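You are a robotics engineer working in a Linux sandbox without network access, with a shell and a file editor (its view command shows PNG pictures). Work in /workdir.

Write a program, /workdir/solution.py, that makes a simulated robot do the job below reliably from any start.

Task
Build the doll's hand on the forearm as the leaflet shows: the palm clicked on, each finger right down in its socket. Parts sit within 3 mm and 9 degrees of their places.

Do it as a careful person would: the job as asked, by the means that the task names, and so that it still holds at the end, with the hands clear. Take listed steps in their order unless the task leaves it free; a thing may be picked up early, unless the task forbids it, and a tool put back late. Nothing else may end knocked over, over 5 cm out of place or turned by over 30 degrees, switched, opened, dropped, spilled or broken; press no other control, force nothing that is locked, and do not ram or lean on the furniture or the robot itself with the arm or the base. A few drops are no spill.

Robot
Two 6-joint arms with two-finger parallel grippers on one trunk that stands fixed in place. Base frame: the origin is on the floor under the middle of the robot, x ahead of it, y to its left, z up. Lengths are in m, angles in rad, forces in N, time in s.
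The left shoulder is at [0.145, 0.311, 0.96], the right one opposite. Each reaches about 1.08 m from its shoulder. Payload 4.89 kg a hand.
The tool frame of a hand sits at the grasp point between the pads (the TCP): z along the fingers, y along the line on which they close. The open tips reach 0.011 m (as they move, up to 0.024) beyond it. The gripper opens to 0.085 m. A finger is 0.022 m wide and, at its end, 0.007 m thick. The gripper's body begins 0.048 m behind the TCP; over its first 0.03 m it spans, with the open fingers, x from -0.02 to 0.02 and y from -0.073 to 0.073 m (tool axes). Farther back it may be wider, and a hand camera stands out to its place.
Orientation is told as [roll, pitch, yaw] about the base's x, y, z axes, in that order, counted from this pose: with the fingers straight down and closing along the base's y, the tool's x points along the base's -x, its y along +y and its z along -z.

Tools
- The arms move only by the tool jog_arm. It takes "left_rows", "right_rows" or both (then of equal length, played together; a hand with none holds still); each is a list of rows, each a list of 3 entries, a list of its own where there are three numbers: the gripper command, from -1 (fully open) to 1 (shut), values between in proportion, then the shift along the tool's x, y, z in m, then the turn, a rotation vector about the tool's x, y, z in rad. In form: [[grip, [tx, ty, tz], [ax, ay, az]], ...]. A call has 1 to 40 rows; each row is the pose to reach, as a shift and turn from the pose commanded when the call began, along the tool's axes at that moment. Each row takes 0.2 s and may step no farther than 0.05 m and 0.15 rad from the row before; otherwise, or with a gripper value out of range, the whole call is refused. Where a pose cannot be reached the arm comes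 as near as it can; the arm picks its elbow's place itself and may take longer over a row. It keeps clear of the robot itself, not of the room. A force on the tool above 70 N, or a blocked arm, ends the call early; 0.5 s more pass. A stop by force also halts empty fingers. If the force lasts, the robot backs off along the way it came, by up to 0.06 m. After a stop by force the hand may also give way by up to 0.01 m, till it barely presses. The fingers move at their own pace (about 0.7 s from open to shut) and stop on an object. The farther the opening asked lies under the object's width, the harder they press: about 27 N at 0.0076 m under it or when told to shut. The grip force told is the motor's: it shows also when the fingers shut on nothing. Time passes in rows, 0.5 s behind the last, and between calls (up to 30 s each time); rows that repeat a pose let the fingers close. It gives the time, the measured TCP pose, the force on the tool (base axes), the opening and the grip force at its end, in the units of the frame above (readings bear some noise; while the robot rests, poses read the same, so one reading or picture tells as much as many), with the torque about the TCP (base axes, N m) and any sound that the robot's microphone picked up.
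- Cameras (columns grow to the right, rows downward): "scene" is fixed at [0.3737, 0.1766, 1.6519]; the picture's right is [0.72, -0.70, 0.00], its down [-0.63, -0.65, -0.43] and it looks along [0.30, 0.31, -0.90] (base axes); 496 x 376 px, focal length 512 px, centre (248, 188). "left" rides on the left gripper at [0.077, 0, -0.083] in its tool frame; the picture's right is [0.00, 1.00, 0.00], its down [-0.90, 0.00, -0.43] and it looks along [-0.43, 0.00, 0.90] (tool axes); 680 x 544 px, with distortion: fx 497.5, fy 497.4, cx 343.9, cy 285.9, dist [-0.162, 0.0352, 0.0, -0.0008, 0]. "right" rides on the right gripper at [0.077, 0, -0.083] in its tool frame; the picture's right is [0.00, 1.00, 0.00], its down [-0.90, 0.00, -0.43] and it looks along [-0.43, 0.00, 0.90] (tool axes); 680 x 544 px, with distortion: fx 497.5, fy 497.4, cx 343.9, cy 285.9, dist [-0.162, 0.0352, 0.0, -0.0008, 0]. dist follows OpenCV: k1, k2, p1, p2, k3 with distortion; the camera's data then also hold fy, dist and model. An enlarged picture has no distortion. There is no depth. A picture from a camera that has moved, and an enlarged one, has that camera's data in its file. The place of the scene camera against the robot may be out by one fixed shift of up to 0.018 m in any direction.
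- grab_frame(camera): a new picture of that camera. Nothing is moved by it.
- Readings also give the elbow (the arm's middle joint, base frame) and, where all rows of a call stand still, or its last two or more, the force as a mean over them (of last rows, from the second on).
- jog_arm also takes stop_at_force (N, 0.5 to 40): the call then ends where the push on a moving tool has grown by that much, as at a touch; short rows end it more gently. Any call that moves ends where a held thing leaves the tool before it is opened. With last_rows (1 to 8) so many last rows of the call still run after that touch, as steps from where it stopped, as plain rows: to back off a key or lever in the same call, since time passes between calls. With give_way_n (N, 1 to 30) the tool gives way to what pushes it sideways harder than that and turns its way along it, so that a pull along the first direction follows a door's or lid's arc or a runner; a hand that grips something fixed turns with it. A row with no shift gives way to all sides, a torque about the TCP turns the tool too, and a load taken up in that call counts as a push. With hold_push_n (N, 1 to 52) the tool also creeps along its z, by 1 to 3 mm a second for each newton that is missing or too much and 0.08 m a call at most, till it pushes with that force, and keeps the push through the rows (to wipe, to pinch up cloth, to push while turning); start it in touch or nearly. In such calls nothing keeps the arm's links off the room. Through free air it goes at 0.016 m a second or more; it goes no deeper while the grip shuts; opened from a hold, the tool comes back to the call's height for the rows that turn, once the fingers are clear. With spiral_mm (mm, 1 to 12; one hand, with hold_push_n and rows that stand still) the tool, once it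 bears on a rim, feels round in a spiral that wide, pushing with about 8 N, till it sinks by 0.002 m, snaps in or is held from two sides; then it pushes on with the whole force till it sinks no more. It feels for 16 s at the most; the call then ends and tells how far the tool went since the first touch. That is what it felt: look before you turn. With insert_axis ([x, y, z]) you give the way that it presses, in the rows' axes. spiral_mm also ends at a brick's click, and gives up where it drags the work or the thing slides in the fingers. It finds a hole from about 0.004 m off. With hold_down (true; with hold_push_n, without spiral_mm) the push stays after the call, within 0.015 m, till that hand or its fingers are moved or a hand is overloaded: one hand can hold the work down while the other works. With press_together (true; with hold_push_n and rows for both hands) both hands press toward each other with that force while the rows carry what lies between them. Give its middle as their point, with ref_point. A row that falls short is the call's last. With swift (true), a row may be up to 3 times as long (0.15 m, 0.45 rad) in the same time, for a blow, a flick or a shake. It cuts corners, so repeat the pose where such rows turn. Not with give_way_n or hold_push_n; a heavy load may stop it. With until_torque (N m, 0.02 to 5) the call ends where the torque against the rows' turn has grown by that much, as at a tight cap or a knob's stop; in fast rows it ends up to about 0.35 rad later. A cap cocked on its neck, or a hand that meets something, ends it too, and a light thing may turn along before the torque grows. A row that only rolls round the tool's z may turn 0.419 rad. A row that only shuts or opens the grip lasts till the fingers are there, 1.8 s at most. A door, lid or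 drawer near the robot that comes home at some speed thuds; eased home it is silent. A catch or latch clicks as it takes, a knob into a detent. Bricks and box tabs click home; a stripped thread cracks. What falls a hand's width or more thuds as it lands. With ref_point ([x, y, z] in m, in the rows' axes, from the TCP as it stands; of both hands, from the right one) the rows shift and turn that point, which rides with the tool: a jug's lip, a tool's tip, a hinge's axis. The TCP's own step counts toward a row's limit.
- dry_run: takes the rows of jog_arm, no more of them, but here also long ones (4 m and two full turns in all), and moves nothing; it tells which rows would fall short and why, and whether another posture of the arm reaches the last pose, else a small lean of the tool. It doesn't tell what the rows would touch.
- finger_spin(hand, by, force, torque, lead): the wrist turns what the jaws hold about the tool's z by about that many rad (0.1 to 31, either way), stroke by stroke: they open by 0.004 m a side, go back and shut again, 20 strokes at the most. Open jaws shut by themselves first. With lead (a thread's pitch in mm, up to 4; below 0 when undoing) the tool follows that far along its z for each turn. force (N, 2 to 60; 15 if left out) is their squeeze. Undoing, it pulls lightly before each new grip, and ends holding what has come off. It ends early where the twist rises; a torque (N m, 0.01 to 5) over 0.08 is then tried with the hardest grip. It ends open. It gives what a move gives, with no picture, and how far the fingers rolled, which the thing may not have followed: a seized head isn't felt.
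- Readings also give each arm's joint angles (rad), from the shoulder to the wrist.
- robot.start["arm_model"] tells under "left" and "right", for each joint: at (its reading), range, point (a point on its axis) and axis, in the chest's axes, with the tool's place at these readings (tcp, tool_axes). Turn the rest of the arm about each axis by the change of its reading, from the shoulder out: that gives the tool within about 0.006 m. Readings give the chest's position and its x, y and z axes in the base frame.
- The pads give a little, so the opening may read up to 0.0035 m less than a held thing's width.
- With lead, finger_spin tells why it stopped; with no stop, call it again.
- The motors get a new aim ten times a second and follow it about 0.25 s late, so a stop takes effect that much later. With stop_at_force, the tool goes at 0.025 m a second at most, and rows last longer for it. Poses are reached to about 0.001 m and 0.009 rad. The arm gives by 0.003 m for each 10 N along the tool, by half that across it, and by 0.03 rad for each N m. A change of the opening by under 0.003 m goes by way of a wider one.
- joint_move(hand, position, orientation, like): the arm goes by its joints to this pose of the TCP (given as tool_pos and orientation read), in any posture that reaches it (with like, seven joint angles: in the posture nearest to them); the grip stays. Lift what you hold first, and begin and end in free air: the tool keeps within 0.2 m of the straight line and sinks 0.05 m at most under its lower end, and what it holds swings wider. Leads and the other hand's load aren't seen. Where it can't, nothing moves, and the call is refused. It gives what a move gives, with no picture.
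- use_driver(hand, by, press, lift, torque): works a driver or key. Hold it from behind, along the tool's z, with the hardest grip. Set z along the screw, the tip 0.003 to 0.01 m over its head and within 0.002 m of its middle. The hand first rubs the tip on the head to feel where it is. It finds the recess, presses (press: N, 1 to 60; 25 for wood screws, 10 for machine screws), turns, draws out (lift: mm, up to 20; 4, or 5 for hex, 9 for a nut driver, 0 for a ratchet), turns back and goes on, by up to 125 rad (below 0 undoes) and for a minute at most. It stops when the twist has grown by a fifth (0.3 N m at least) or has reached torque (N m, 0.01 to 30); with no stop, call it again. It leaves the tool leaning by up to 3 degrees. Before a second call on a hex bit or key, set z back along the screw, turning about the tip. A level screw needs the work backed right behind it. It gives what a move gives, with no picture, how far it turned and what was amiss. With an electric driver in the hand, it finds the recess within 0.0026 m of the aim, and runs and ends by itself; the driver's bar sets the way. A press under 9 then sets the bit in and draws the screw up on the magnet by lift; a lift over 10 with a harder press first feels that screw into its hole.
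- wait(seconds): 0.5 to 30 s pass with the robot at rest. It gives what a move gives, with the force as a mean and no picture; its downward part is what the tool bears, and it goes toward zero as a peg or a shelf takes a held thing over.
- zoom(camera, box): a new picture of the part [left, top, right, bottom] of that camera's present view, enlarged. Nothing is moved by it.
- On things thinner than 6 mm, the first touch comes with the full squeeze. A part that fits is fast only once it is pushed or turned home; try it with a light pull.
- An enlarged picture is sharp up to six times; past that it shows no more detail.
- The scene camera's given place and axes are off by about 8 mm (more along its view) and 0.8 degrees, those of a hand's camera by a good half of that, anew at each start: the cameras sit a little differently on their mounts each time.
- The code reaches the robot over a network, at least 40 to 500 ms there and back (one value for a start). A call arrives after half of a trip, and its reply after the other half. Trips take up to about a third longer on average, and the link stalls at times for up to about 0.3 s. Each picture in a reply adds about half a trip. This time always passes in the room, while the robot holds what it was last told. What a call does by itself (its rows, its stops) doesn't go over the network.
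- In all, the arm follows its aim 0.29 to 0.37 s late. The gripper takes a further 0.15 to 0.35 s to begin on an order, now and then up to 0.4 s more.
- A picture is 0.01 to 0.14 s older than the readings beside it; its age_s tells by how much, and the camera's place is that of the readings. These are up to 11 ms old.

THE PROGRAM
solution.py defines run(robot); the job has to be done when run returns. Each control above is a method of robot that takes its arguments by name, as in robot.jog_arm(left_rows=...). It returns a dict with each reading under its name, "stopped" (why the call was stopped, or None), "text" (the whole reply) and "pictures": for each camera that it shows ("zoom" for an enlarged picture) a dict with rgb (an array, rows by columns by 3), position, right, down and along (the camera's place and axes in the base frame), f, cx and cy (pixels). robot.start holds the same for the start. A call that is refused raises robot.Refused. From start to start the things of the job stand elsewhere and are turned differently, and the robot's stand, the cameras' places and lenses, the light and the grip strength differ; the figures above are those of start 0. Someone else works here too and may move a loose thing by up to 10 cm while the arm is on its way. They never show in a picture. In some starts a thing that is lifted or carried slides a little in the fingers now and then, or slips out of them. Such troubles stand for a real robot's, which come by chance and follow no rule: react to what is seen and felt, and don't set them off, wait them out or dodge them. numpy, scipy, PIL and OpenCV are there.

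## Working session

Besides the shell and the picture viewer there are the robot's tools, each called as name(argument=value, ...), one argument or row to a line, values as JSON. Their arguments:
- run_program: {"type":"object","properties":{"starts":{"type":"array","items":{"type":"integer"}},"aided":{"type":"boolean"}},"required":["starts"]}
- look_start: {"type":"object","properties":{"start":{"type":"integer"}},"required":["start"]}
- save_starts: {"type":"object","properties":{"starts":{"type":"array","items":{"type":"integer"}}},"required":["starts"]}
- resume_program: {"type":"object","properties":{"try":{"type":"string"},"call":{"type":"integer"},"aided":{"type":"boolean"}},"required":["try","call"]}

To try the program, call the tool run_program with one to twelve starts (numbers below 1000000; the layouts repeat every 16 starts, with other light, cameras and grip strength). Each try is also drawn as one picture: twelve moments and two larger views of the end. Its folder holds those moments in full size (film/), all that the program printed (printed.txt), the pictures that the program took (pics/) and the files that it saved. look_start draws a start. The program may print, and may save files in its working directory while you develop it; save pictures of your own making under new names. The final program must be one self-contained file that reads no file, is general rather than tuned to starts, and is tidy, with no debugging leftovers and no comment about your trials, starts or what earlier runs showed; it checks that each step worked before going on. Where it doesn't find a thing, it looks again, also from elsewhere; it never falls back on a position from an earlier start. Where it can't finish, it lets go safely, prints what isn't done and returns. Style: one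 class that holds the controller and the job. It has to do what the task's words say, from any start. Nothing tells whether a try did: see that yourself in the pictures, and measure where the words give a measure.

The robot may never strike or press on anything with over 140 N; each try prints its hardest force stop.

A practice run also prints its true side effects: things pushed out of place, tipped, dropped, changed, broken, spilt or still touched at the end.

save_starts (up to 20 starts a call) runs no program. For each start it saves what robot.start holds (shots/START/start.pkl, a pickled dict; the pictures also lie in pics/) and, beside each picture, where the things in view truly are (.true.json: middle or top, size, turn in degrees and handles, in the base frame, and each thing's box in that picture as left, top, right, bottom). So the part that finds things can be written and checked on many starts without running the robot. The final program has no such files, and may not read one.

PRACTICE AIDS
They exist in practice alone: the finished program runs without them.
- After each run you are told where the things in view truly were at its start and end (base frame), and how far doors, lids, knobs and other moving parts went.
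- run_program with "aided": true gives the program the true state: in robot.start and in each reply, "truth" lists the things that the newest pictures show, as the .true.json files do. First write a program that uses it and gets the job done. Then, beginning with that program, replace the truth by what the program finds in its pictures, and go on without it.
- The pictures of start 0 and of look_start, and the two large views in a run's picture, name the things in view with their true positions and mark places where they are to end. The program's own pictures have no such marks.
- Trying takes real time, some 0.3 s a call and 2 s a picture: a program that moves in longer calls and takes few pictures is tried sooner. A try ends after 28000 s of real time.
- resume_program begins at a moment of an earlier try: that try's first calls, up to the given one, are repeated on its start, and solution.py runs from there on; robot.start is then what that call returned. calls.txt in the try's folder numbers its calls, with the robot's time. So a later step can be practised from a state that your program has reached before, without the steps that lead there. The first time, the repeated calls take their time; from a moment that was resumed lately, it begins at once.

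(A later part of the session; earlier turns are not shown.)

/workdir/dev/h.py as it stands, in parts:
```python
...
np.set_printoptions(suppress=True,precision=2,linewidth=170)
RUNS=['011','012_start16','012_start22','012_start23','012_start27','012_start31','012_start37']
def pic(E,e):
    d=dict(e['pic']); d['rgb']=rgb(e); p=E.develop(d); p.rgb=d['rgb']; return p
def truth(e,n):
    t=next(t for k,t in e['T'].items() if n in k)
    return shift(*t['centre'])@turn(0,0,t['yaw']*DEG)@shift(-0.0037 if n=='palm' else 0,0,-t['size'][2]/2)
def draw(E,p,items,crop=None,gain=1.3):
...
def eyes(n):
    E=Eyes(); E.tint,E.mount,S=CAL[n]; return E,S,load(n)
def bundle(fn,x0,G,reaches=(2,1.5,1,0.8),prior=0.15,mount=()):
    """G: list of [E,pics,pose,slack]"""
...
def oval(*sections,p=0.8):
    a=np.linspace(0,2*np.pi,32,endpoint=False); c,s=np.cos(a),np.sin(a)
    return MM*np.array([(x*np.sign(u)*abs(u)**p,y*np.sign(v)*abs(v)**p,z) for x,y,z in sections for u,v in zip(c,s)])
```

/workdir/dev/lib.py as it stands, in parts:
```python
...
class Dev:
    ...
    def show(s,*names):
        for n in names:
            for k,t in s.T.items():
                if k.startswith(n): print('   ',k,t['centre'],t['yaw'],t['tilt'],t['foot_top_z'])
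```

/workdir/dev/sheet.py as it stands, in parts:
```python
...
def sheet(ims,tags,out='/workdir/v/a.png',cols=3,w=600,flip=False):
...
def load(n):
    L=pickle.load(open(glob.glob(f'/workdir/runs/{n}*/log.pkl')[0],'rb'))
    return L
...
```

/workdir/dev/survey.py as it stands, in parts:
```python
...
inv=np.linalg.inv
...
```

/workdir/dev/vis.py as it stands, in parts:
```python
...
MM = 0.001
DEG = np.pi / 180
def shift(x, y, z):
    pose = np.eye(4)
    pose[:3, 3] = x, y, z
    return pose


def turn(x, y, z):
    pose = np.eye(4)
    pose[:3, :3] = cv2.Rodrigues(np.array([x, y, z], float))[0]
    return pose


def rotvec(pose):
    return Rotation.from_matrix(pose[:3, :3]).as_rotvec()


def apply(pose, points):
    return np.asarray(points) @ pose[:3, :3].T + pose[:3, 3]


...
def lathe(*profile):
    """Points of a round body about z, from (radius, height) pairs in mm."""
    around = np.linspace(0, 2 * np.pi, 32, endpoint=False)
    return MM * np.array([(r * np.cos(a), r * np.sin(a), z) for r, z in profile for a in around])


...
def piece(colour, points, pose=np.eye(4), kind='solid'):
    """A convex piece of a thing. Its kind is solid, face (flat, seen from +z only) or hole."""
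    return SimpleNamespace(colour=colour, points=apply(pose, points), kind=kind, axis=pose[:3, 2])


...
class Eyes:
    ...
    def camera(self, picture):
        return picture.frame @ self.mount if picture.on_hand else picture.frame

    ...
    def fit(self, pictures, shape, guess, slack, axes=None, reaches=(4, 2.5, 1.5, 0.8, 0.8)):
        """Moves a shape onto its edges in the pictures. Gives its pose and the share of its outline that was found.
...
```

View /workdir/v/a.png

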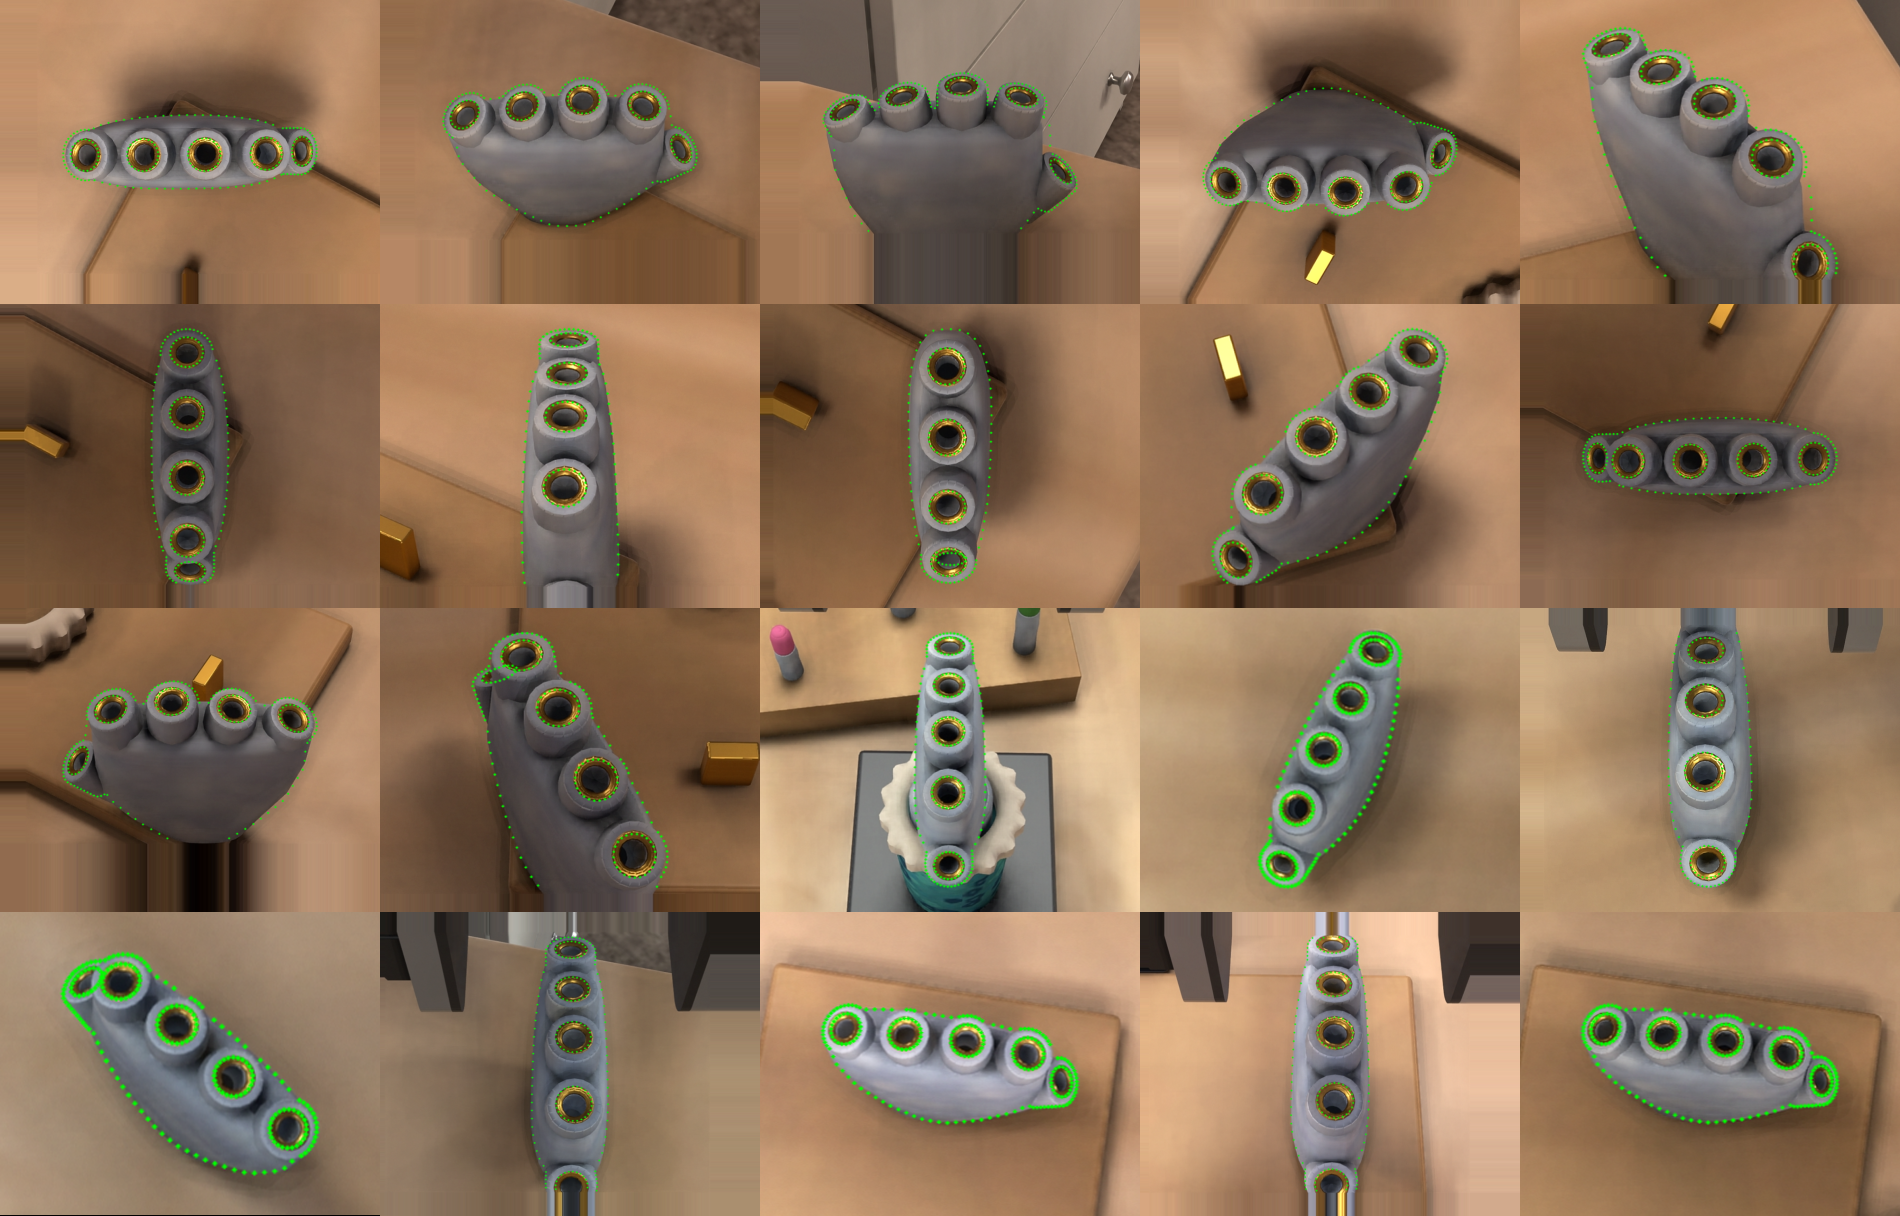

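```bash
cd /workdir/dev; python3 - <<'E'
s=open('h.py').read()
s=s.replace("(x*np.sign(u)*abs(u)**p,y*np.sign(v)*abs(v)**p,z) for x,y,z in sections","(c0+x*np.sign(u)*abs(u)**p,y*np.sign(v)*abs(v)**p,z) for c0,x,y,z in sections")
open('h.py','w').write(s)
s=open('h3.py').read()
a=s.index("def fn"); b=s.index("G=[]")
s=s[:a]+'''RIM=[(-18.45,42.05,-21),(-6.25,45.45,-10),(6.15,47.9,0.5),(18.55,45.15,12),(27.5,25.15,42)]
def fn(x):
    s=[piece('plain',oval((x[11],x[0],x[1],0),(x[12],x[2],x[3],8),(x[13],x[4],x[5],16),(x[14],x[6],x[7],27),(x[15],x[8],x[9],x[10]),p=0.7))]
    for a,z,t in RIM:
        T=shift(a*MM,0,z*MM)@turn(0,t*DEG,0)
        s+=[piece('plain',lathe((5.2,-8),(5.2,-0.4),(4.6,0.2)),T),piece('gold',lathe((3.25,0)),T,'face')]
    return s
x0=[9,8.2,15.4,8.7,20.5,8.5,23,8,22.5,7,37.2,0,0,0,0,0]
'''+s[b:]
open('h3.py','w').write(s)
E
python3 h3.py | tail -3
cat > h4.py <<'E'
from h import *
FING=dict(pink=(42,-18.35,42.2,-21.5),red=(40,27.45,25.3,42),green=(50,-6.2,45.6,-10.5),yellow=(55,6.14,48,0),purple=(48,18.5,45.2,11.8))
out=[];tags=[]
for c,(Ln,a,z,t) in FING.items():
    def fn(x): return [piece(c,lathe((x[0],Ln-x[1]),(x[2],Ln-5),(x[3],Ln-1.5),(x[4],Ln-x[5]))),piece('plain',lathe((x[6],13),(x[7],Ln-x[1])))]
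    x0=np.array([4.2,11,4.1,3,1.2,0,4,4.2])*(1.15 if c=='red' else 1)
    G=[]
    for n in ['012_start16','012_start22','012_start37','012_start23']:
        E,S,L=eyes(n); es=[e for e in L if e['tag'] in(c+' pre',)]
        if not es: continue
        P=[pic(E,e) for e in es[-1:]]; T,q=E.fit(P,fn(x0),truth(es[-1],c),(2,2,.3,2,2,3),reaches=(2.5,1.5,0.8)); G.append([E,P,T,np.array([2,2,.2,2,2,3])])
        if n=='012_start37':
            P=[pic(E,e) for e in L if e['tag'] in('end','ring free')]; G0=S@shift(a*MM,0,(91.6+z)*MM)@turn(0,t*DEG,0)@shift(0,0,-0.013)
            T,q=E.fit(P,fn(x0),G0,(2,2,1,4,4,3),reaches=(2.5,1.5,0.8)); G.append([E,P,T,np.array([2,2,.3,4,4,3])]); print(c,q,(inv(G0)@T)[:3,3]*1e3,rotvec(inv(G0)@T)/DEG)
    x=bundle(fn,x0,G,reaches=(1,0.8))
    out+=[draw(E,p,[(fn(x),T)],1.5) for E,P,T,_ in G for p in P][:5]
sheet(out,['']*25,cols=5,w=300,flip=True)
E
python3 h4.py
```

```text
0.93 0.87 0.10 0.79 0.86 0.23 0.86 0.19 0.31 0.19 0.53 0.87 [ 6.99  8.35 14.77  8.73 20.41  8.52 22.77  8.02 22.67  7.01 37.48 -0.85  1.26  2.14  0.75  0.29] 0.122
[ 6.57  8.36 15.49  8.79 21.2   8.53 22.81  8.04 22.87  7.04 37.23 -1.04  1.41  2.39  0.84  0.16] 0.103
[ 6.58  8.35 15.58  8.83 21.36  8.53 22.82  8.03 22.97  7.04 37.21 -1.04  1.4   2.44  0.85  0.09] 0.083
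pink 0.5064143426009339 [-0.27 -0.15  1.05] [ 1.16 -2.51 -0.33]
[ 3.85 10.99  3.72  2.84  1.14  0.1   4.03  4.26] 0.039
[ 3.84 10.99  3.74  2.86  1.13  0.11  4.03  4.27] 0.041
red 0.5518948663486722 [-1.58 -0.49  0.94] [-1.2   7.95  0.4 ]
[ 4.58 12.17  4.66  3.22  1.02  0.71  4.96  4.76] 0.058
[ 4.67 11.54  4.72  3.41  1.18  0.41  5.01  4.95] 0.059
green 0.6523999238975949 [ 0.37 -0.78  0.25] [-0.57  0.2   0.29]
[ 4.05 10.98  3.95  2.95  1.07  0.22  4.17  4.4 ] 0.046
[ 4.05 10.97  3.97  2.93  1.07  0.22  4.18  4.43] 0.049
yellow 0.6222243943984407 [0.02 0.27 0.53] [0.35 0.73 0.19]
[ 4.   11.23  3.95  2.76  1.09  0.13  4.07  4.42] 0.055
[ 3.98 11.15  3.96  2.85  1.12  0.1   4.04  4.53] 0.051
purple 0.6611002279956057 [ 0.33 -0.8   0.36] [-1.93 -0.07  0.89]
[ 4.06 11.23  3.96  2.77  1.09  0.15  4.2   4.43] 0.056
[ 4.05 11.24  3.95  2.8   1.09  0.15  4.21  4.46] 0.059
```

View /workdir/v/a.png

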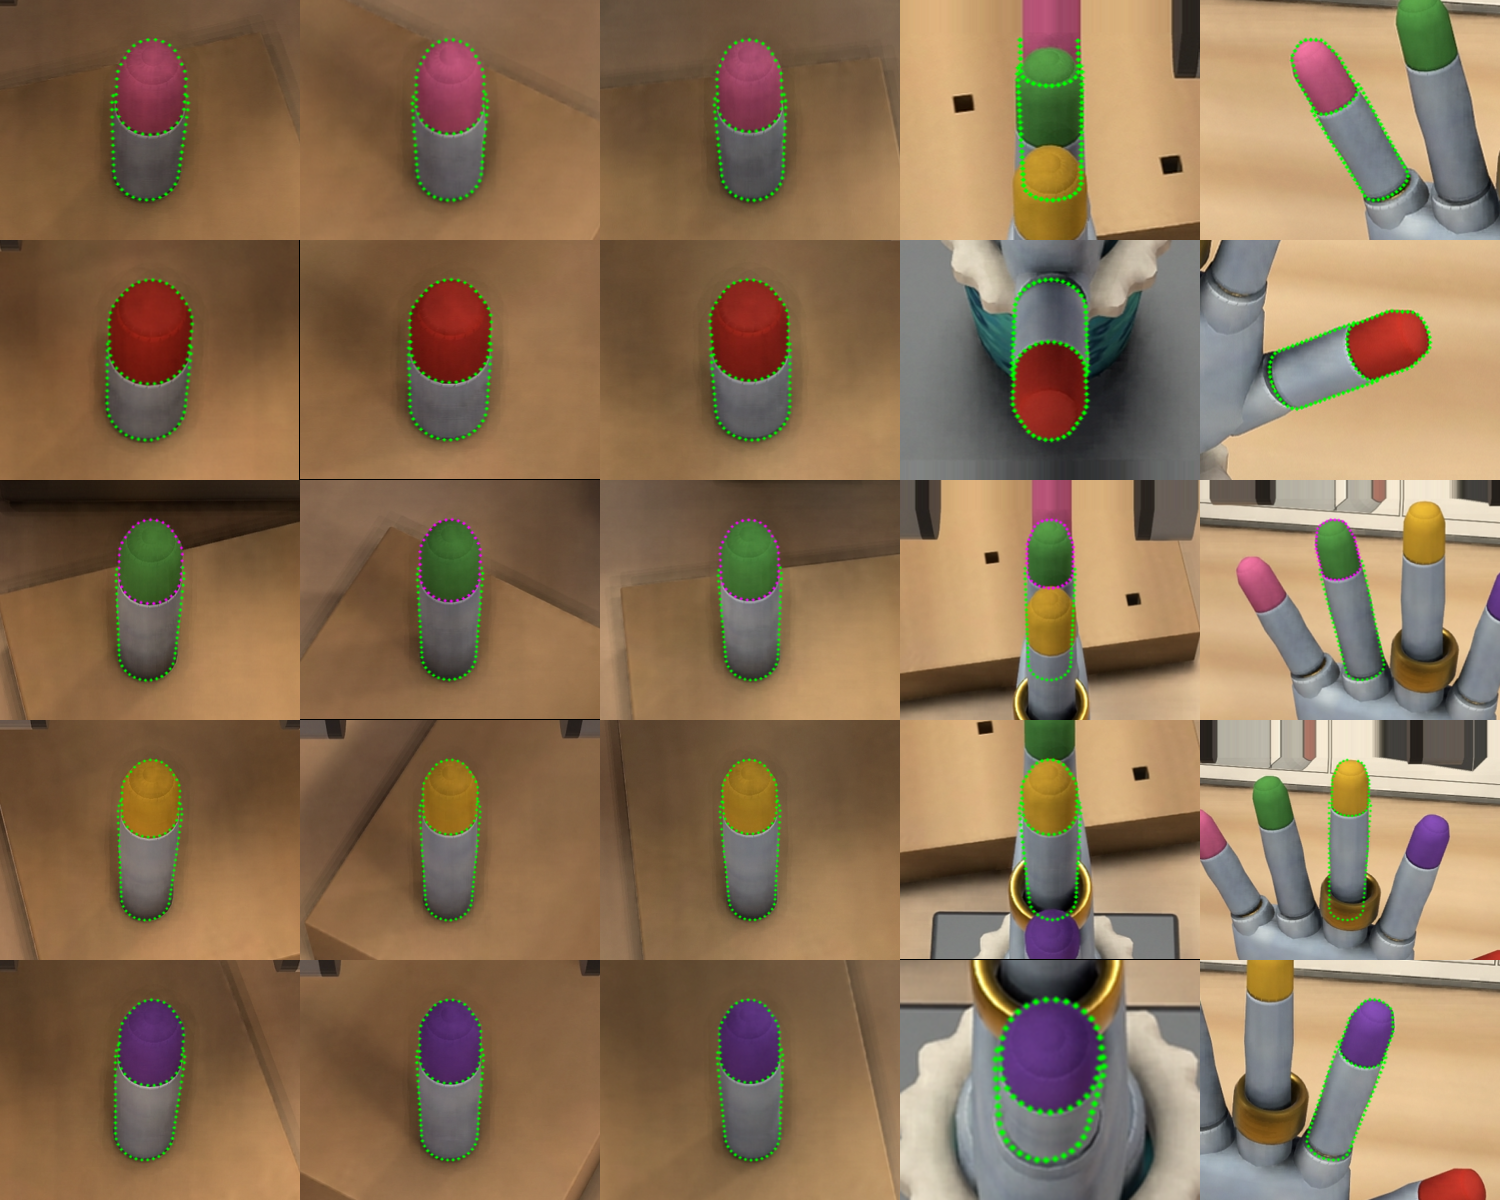

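```bash
cd /workdir/dev; cat > h5.py <<'E'
from h import *
out=[];tags=[]
def cuff(x): return [piece('plain',lathe((x[0],x[1]),(x[0],10-x[1]))),piece('plain',lathe((x[2],10-x[3])),kind='hole'),piece('plain',lathe((x[2],x[3])),kind='hole')]
def ring(x): return [piece('gold',lathe((x[0],x[1]),(x[0],8-x[1]))),piece('gold',lathe((x[2],8-x[3])),kind='hole'),piece('gold',lathe((x[2],x[3])),kind='hole')]
for c,fn,x0 in(('cuff',cuff,[18.6,1,12.3,1]),('ring',ring,[6.9,.5,5,.5])):
    G=[]
    for n in ['011','012_start16','012_start22','012_start37','012_start23','012_start27']:
        E,S,L=eyes(n); es=[e for e in L if e['tag'] in(c+' pre',c+' look')]
        if not es: continue
        P=[pic(E,e) for e in es[-2:]]; t=next(t for k,t in es[-1]['T'].items() if c in k)
        T0=truth(es[-1],c); T,q=E.fit(P,fn(x0),T0,(3,3,3,15,15,1),reaches=(4,3,2.5,1.5,1.5,0.8,0.8)); G.append([E,P,T,np.array([2,2,2,2,2,3])])
        print(c,n,'%.2f'%q,(apply(T,[0,0,t['size'][2]/2])-t['centre'])*1e3,'tilt %.1f'%(np.arccos(T[2,2])/DEG),t['tilt'])
    x=bundle(fn,x0,G,reaches=(1,0.8))
    out+=[draw(E,p,[(fn(x),T)],1.5) for E,P,T,_ in G for p in P]
sheet(out,['']*25,cols=6,w=300,flip=True)
E
python3 h5.py
```

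```text
cuff 011 0.67 [ 0.2   0.06 -0.54] tilt 0.6 0
cuff 012_start16 0.66 [-0.23 -0.26 -0.05] tilt 17.7 18
cuff 012_start22 0.64 [-0.07 -0.2   0.71] tilt 24.2 24
cuff 012_start37 0.64 [-0.2   0.55 -0.04] tilt 0.5 0
cuff 012_start23 0.64 [ 0.01 -0.86 -1.32] tilt 0.2 0
cuff 012_start27 0.64 [-0.19 -0.29 -0.45] tilt 16.5 16
[19.22  2.36 12.35  0.56] 0.097
[19.49  3.01 12.34  0.6 ] 0.108
ring 011 0.77 [-0.65  0.17 -0.13] tilt 2.9 0
ring 012_start16 0.85 [ 0.47  0.63 -0.86] tilt 4.6 0
ring 012_start22 0.76 [ 0.26 -0.01 -0.44] tilt 4.6 0
ring 012_start37 0.77 [-0.2   0.83 -0.65] tilt 5.0 0
ring 012_start23 0.64 [ 0.21 -0.75 -2.19] tilt 14.1 41
ring 012_start27 0.79 [-0.   -0.74 -1.49] tilt 4.1 0
[6.79 0.69 4.96 0.02] 0.111
[6.77 0.65 4.96 0.04] 0.118
```

View /workdir/v/a.png

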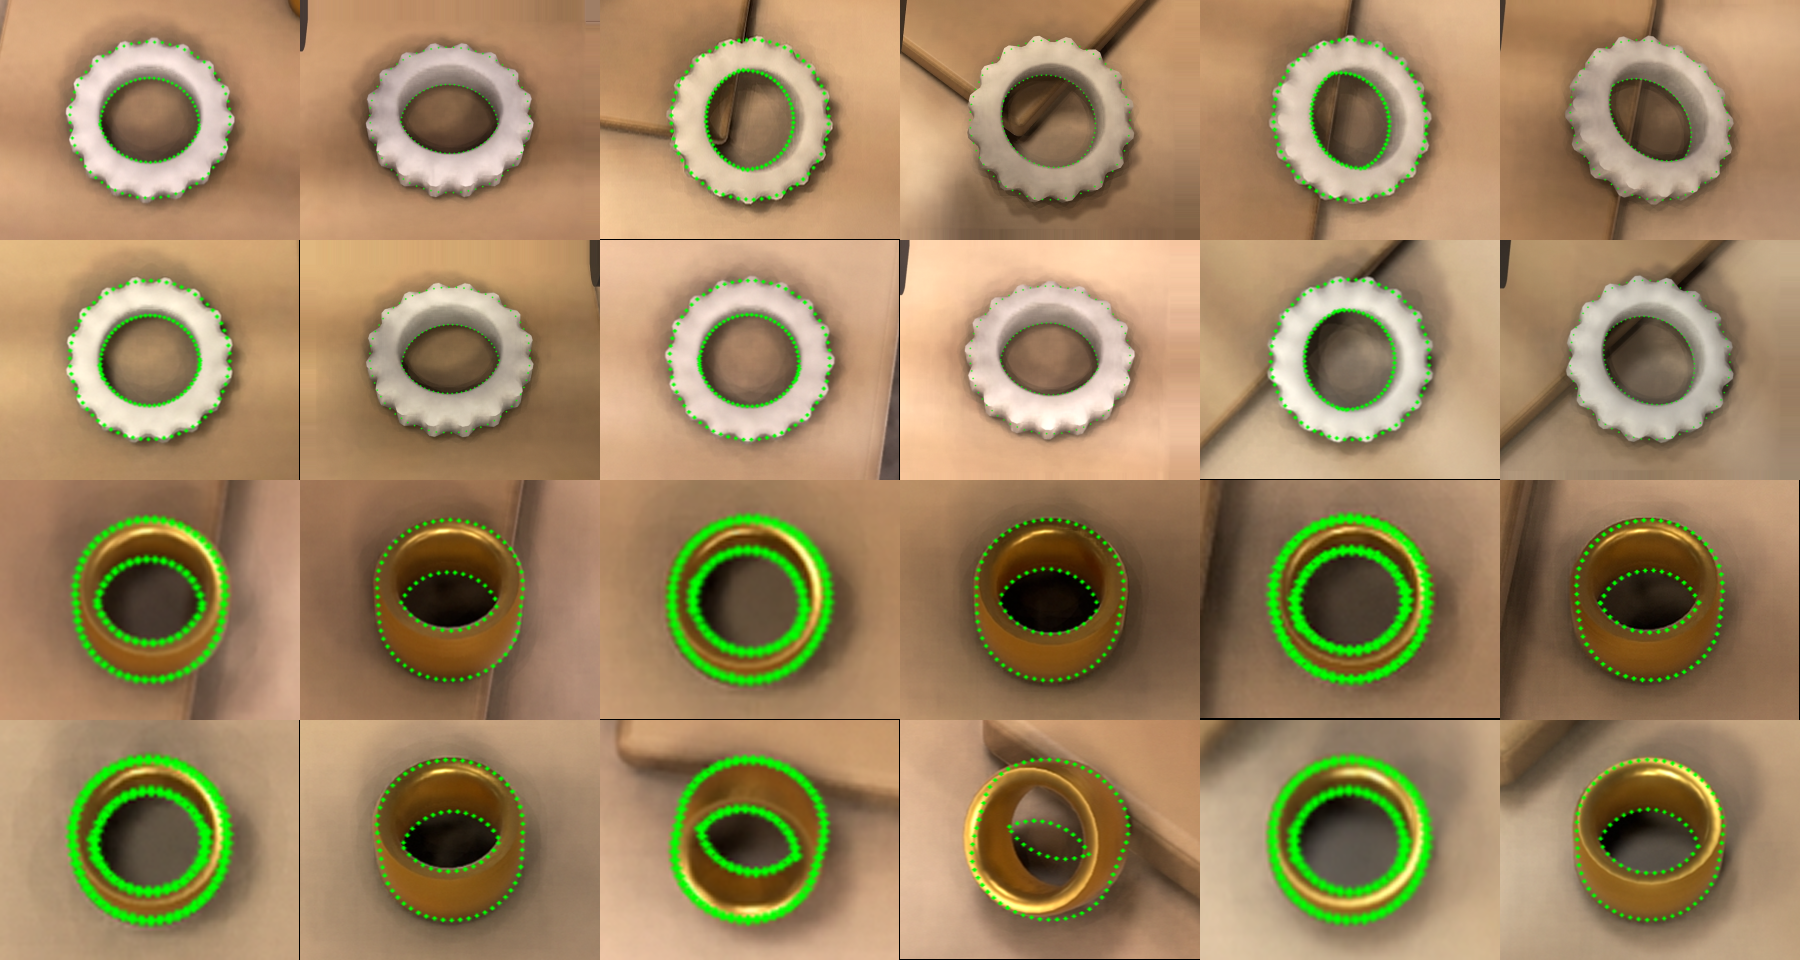

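```bash
cd /workdir/dev; cat > a.py <<'E'
from h import *
import json
im=np.full((4*330,4*460,3),255,np.uint8)
for k in range(16):
    T={t['name']:t for t in json.load(open(f'/workdir/shots/{k}/pics/000_scene.true.json'))['things']}
    S=truth({'T':T},'stand'); o=np.array([k%4*460+230,k//4*330+230])
    def px(p): q=apply(inv(S),[p[0],p[1],0.73]); return tuple((o+np.array([q[0],-q[1]])*380).astype(int))
    for n,t in T.items():
        P=shift(*t['centre'])@turn(0,0,t['yaw']*DEG); a,b=np.array(t['size'][:2])/2
        pts=np.array([px(apply(P,[x,y,0])) for x,y in((a,b),(a,-b),(-a,-b),(-a,b))])
        cv2.polylines(im,[pts],True,(0,0,200) if t['foot_top_z'][1]>0.8 else (0,0,0))
        if t['size'][0]>0.03 and not any(w in n for w in('stand','rack','board','palm','cuff')): cv2.putText(im,'%s %d'%(n[-12:],(t['foot_top_z'][1]-.73)*1e3),px(t['centre']),0,0.4,(200,0,0))
    cv2.line(im,tuple(o),px((S[:2,3]*0.7+0.3*np.array([0.06,0.42]))),(0,160,0)); cv2.putText(im,str(k),tuple(o+[-200,80]),0,0.7,(0,0,0))
cv2.imwrite('/workdir/v/a.png',im)
s=pickle.load(open('/workdir/shots/0/start.pkl','rb')); print(s['arm_model']['left']); print([k for k in s])
L=load('012_start31'); print([(e['tag'],e['T']['forearm stand']['centre'],e['T']['forearm stand']['yaw']) for e in L[2:7]])
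E
python3 a.py; grep -n "MOVED\|LOST" ../runs/01[123]*/dbg.txt
```

```text
{'at': [-0.65991, -0.26791, 0.0, 2.18742, 1.91934, 1.5708, -0.66026], 'range': [[-2.96706, 2.96706], [-1.65806, 1.95477], [0.0, 0.0], [0.03491, 2.86234], [-1.15192, 4.76475], [-2.96706, 2.96706], [-3.05433, 3.05433]], 'point': [[0.06, 0.42, 0.0], [0.1446, 0.311, 0.0], [0.1446, 0.311, 0.0], [-0.0246, 0.3455, 0.4098], [0.2665, 0.5713, 0.2759], [0.3443, 0.471, 0.2759], [0.4233, 0.5323, 0.1759]], 'axis': [[0.0, 0.0, -1.0], [-0.613, 0.7901, 0.0], [0.0, 0.0, 0.0], [-0.613, 0.7901, 0.0], [0.613, -0.7901, 0.0], [0.7901, 0.613, 0.0], [0.0001, 0.0, 1.0]], 'slides': [False, False, False, False, False, False, False], 'tcp': [0.4233, 0.5323, 0.0339], 'tool_axes': [[-1.0, 0.0004, 0.0001], [0.0004, 1.0, 0.0], [-0.0001, 0.0, -1.0]]}
['stopped', 'text', 't', 'left_tool_pos', 'left_orientation', 'left_force', 'left_moment', 'left_opening', 'left_grip_force', 'left_joint angles', 'left_elbow', 'right_tool_pos', 'right_orientation', 'right_force', 'right_moment', 'right_opening', 'right_grip_force', 'right_joint angles', 'right_elbow', 'chest position', 'chest axes', 'pictures', 'arm_model']
[('start left', [0.844, 0.199, 0.783], -175.0), ('over', [0.844, 0.199, 0.783], -175.0), ('cal', [0.844, 0.199, 0.783], -175.0), ('cal', [0.788, 0.235, 0.783], -175.0), ('cal', [0.788, 0.235, 0.783], -175.0)]
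../runs/011_start3/dbg.txt:107:   LOST red
../runs/012_start22/dbg.txt:192:   LOST ring
../runs/012_start23/dbg.txt:191:   LOST ring
../runs/012_start27/dbg.txt:25:   LOST cuff
../runs/012_start27/dbg.txt:43:   LOST palm
../runs/012_start27/dbg.txt:138:   LOST yellow
../runs/012_start27/dbg.txt:176:   LOST ring
../runs/012_start31/dbg.txt:25:   LOST cuff
../runs/012_start31/dbg.txt:138:   LOST yellow
```

View /workdir/v/a.png

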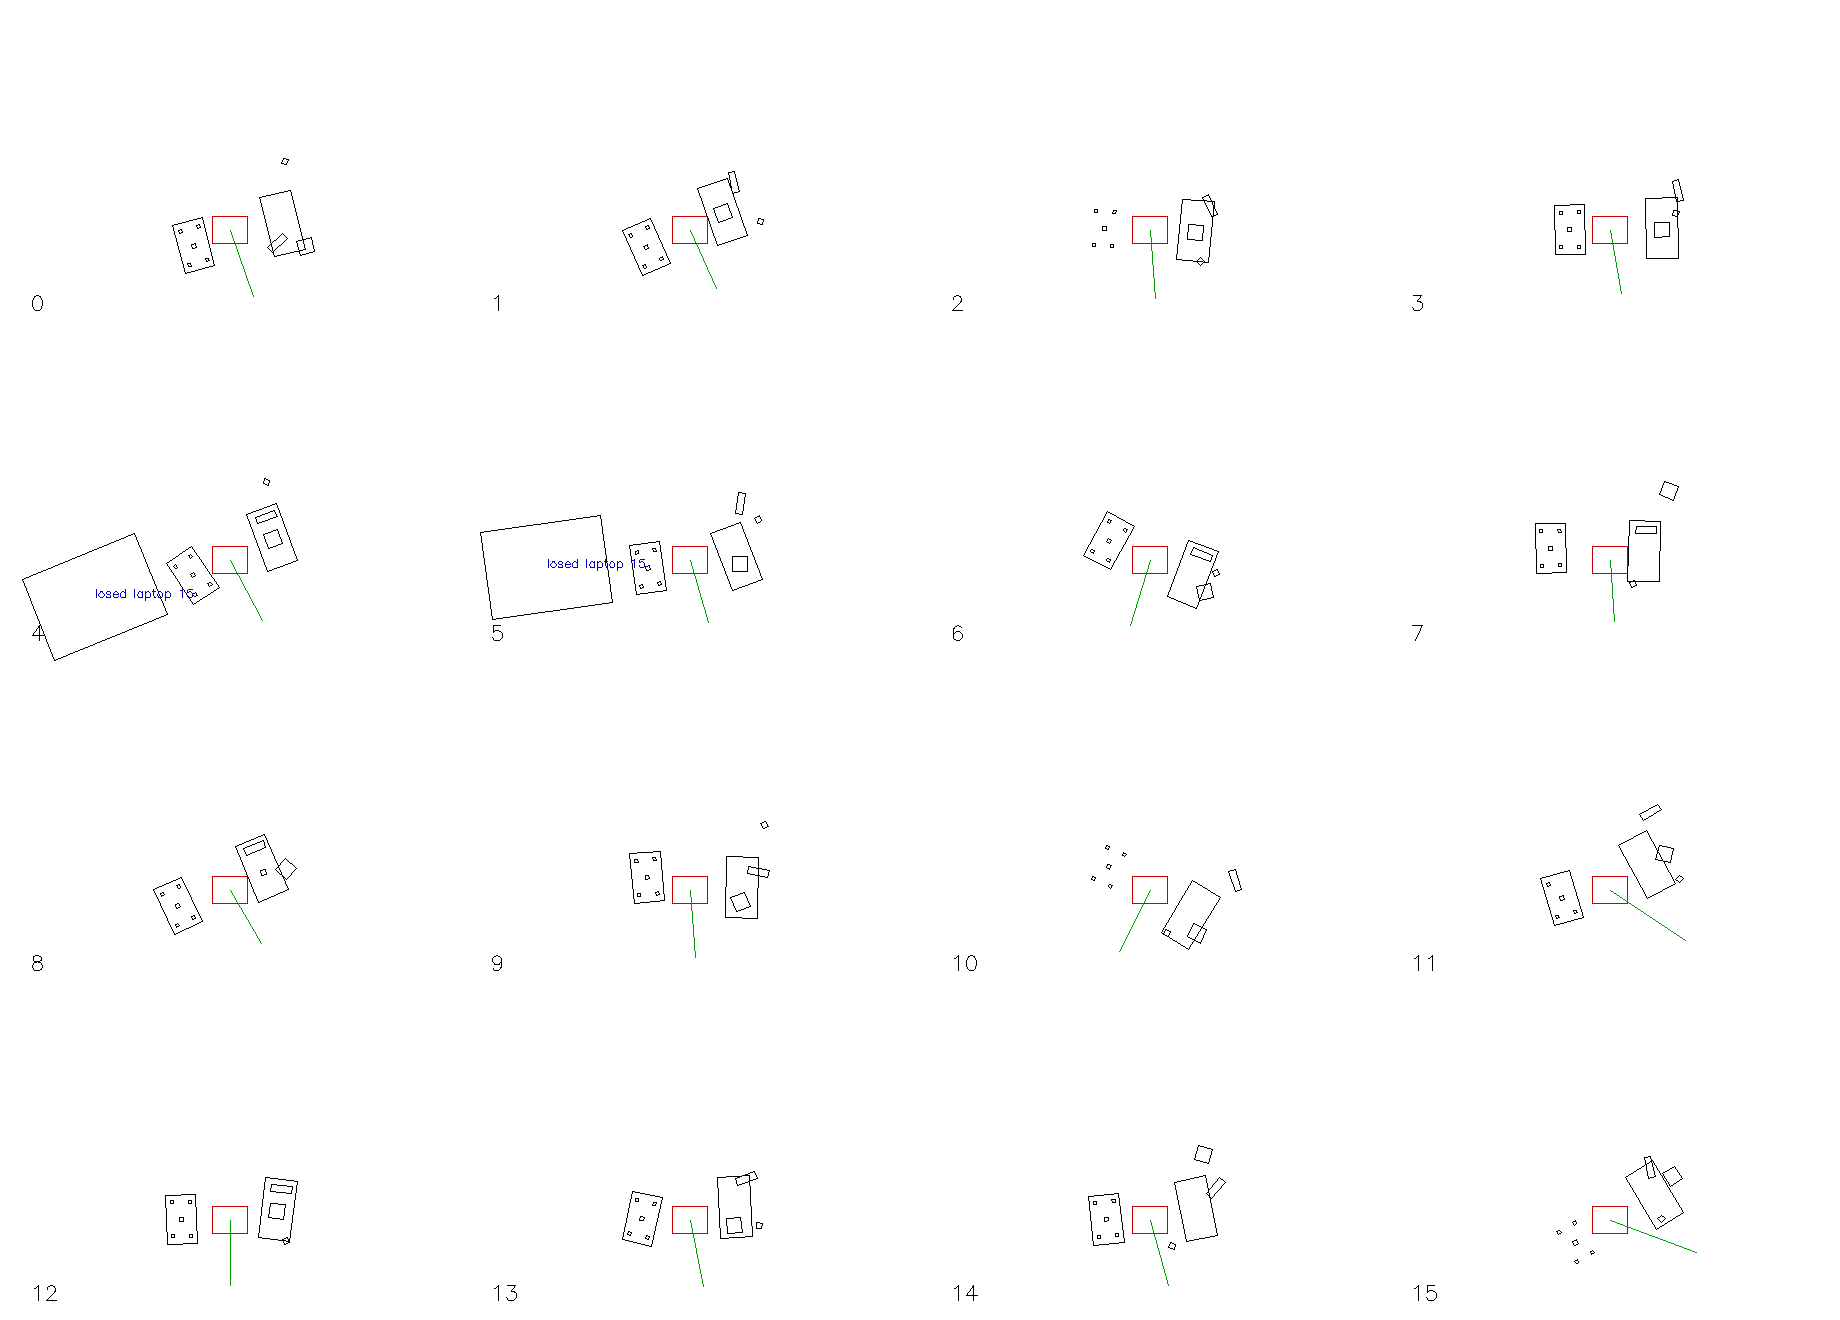

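```bash
cd /workdir/dev; cat > a.py <<'E'
from h import *
out=[];tags=[]
def ortho(E,p,T,w,h,cell):
    lens=np.array([[p.f,0,p.centre[0]],[0,p.f,p.centre[1]],[0,0,1]])
    W=lens@(inv(E.camera(p))@T@shift(-w/2*MM,h/2*MM,0))[:3,[0,1,3]]*[cell*MM,-cell*MM,1]
    im=cv2.warpPerspective(p.rgb,W,(int(w/cell),int(h/cell)),flags=cv2.INTER_LINEAR|cv2.WARP_INVERSE_MAP)
    im=np.clip(im*1.5,0,255).astype(np.uint8)
    for x in range(0,w,10): cv2.line(im,(int(x/cell),0),(int(x/cell),8),(0,255,0))
    for y in range(0,h,10): cv2.line(im,(0,int(y/cell)),(8,int(y/cell)),(0,255,0))
    return im
for n,i in(('011',6),('012_start37',-1),('012_start27',6),('012_start27',8)):
    E,S,L=eyes(n); out.append(ortho(E,pic(E,L[i]),S@shift(0,-0.035,0.015)@turn(np.pi/2,0,0),100,50,0.22)); tags.append(n)
for n in('011','012_start16','012_start27','012_start37'):
    E,S,L=eyes(n); B=truth(L[3],'board'); out.append(ortho(E,pic(E,L[3]),B@shift(0,0,0.014)@turn(0,0,np.pi/2),200,120,0.44)); tags.append(n)
sheet(out,tags,cols=4,w=455)
E
python3 a.py
```

```text
(no output)
```

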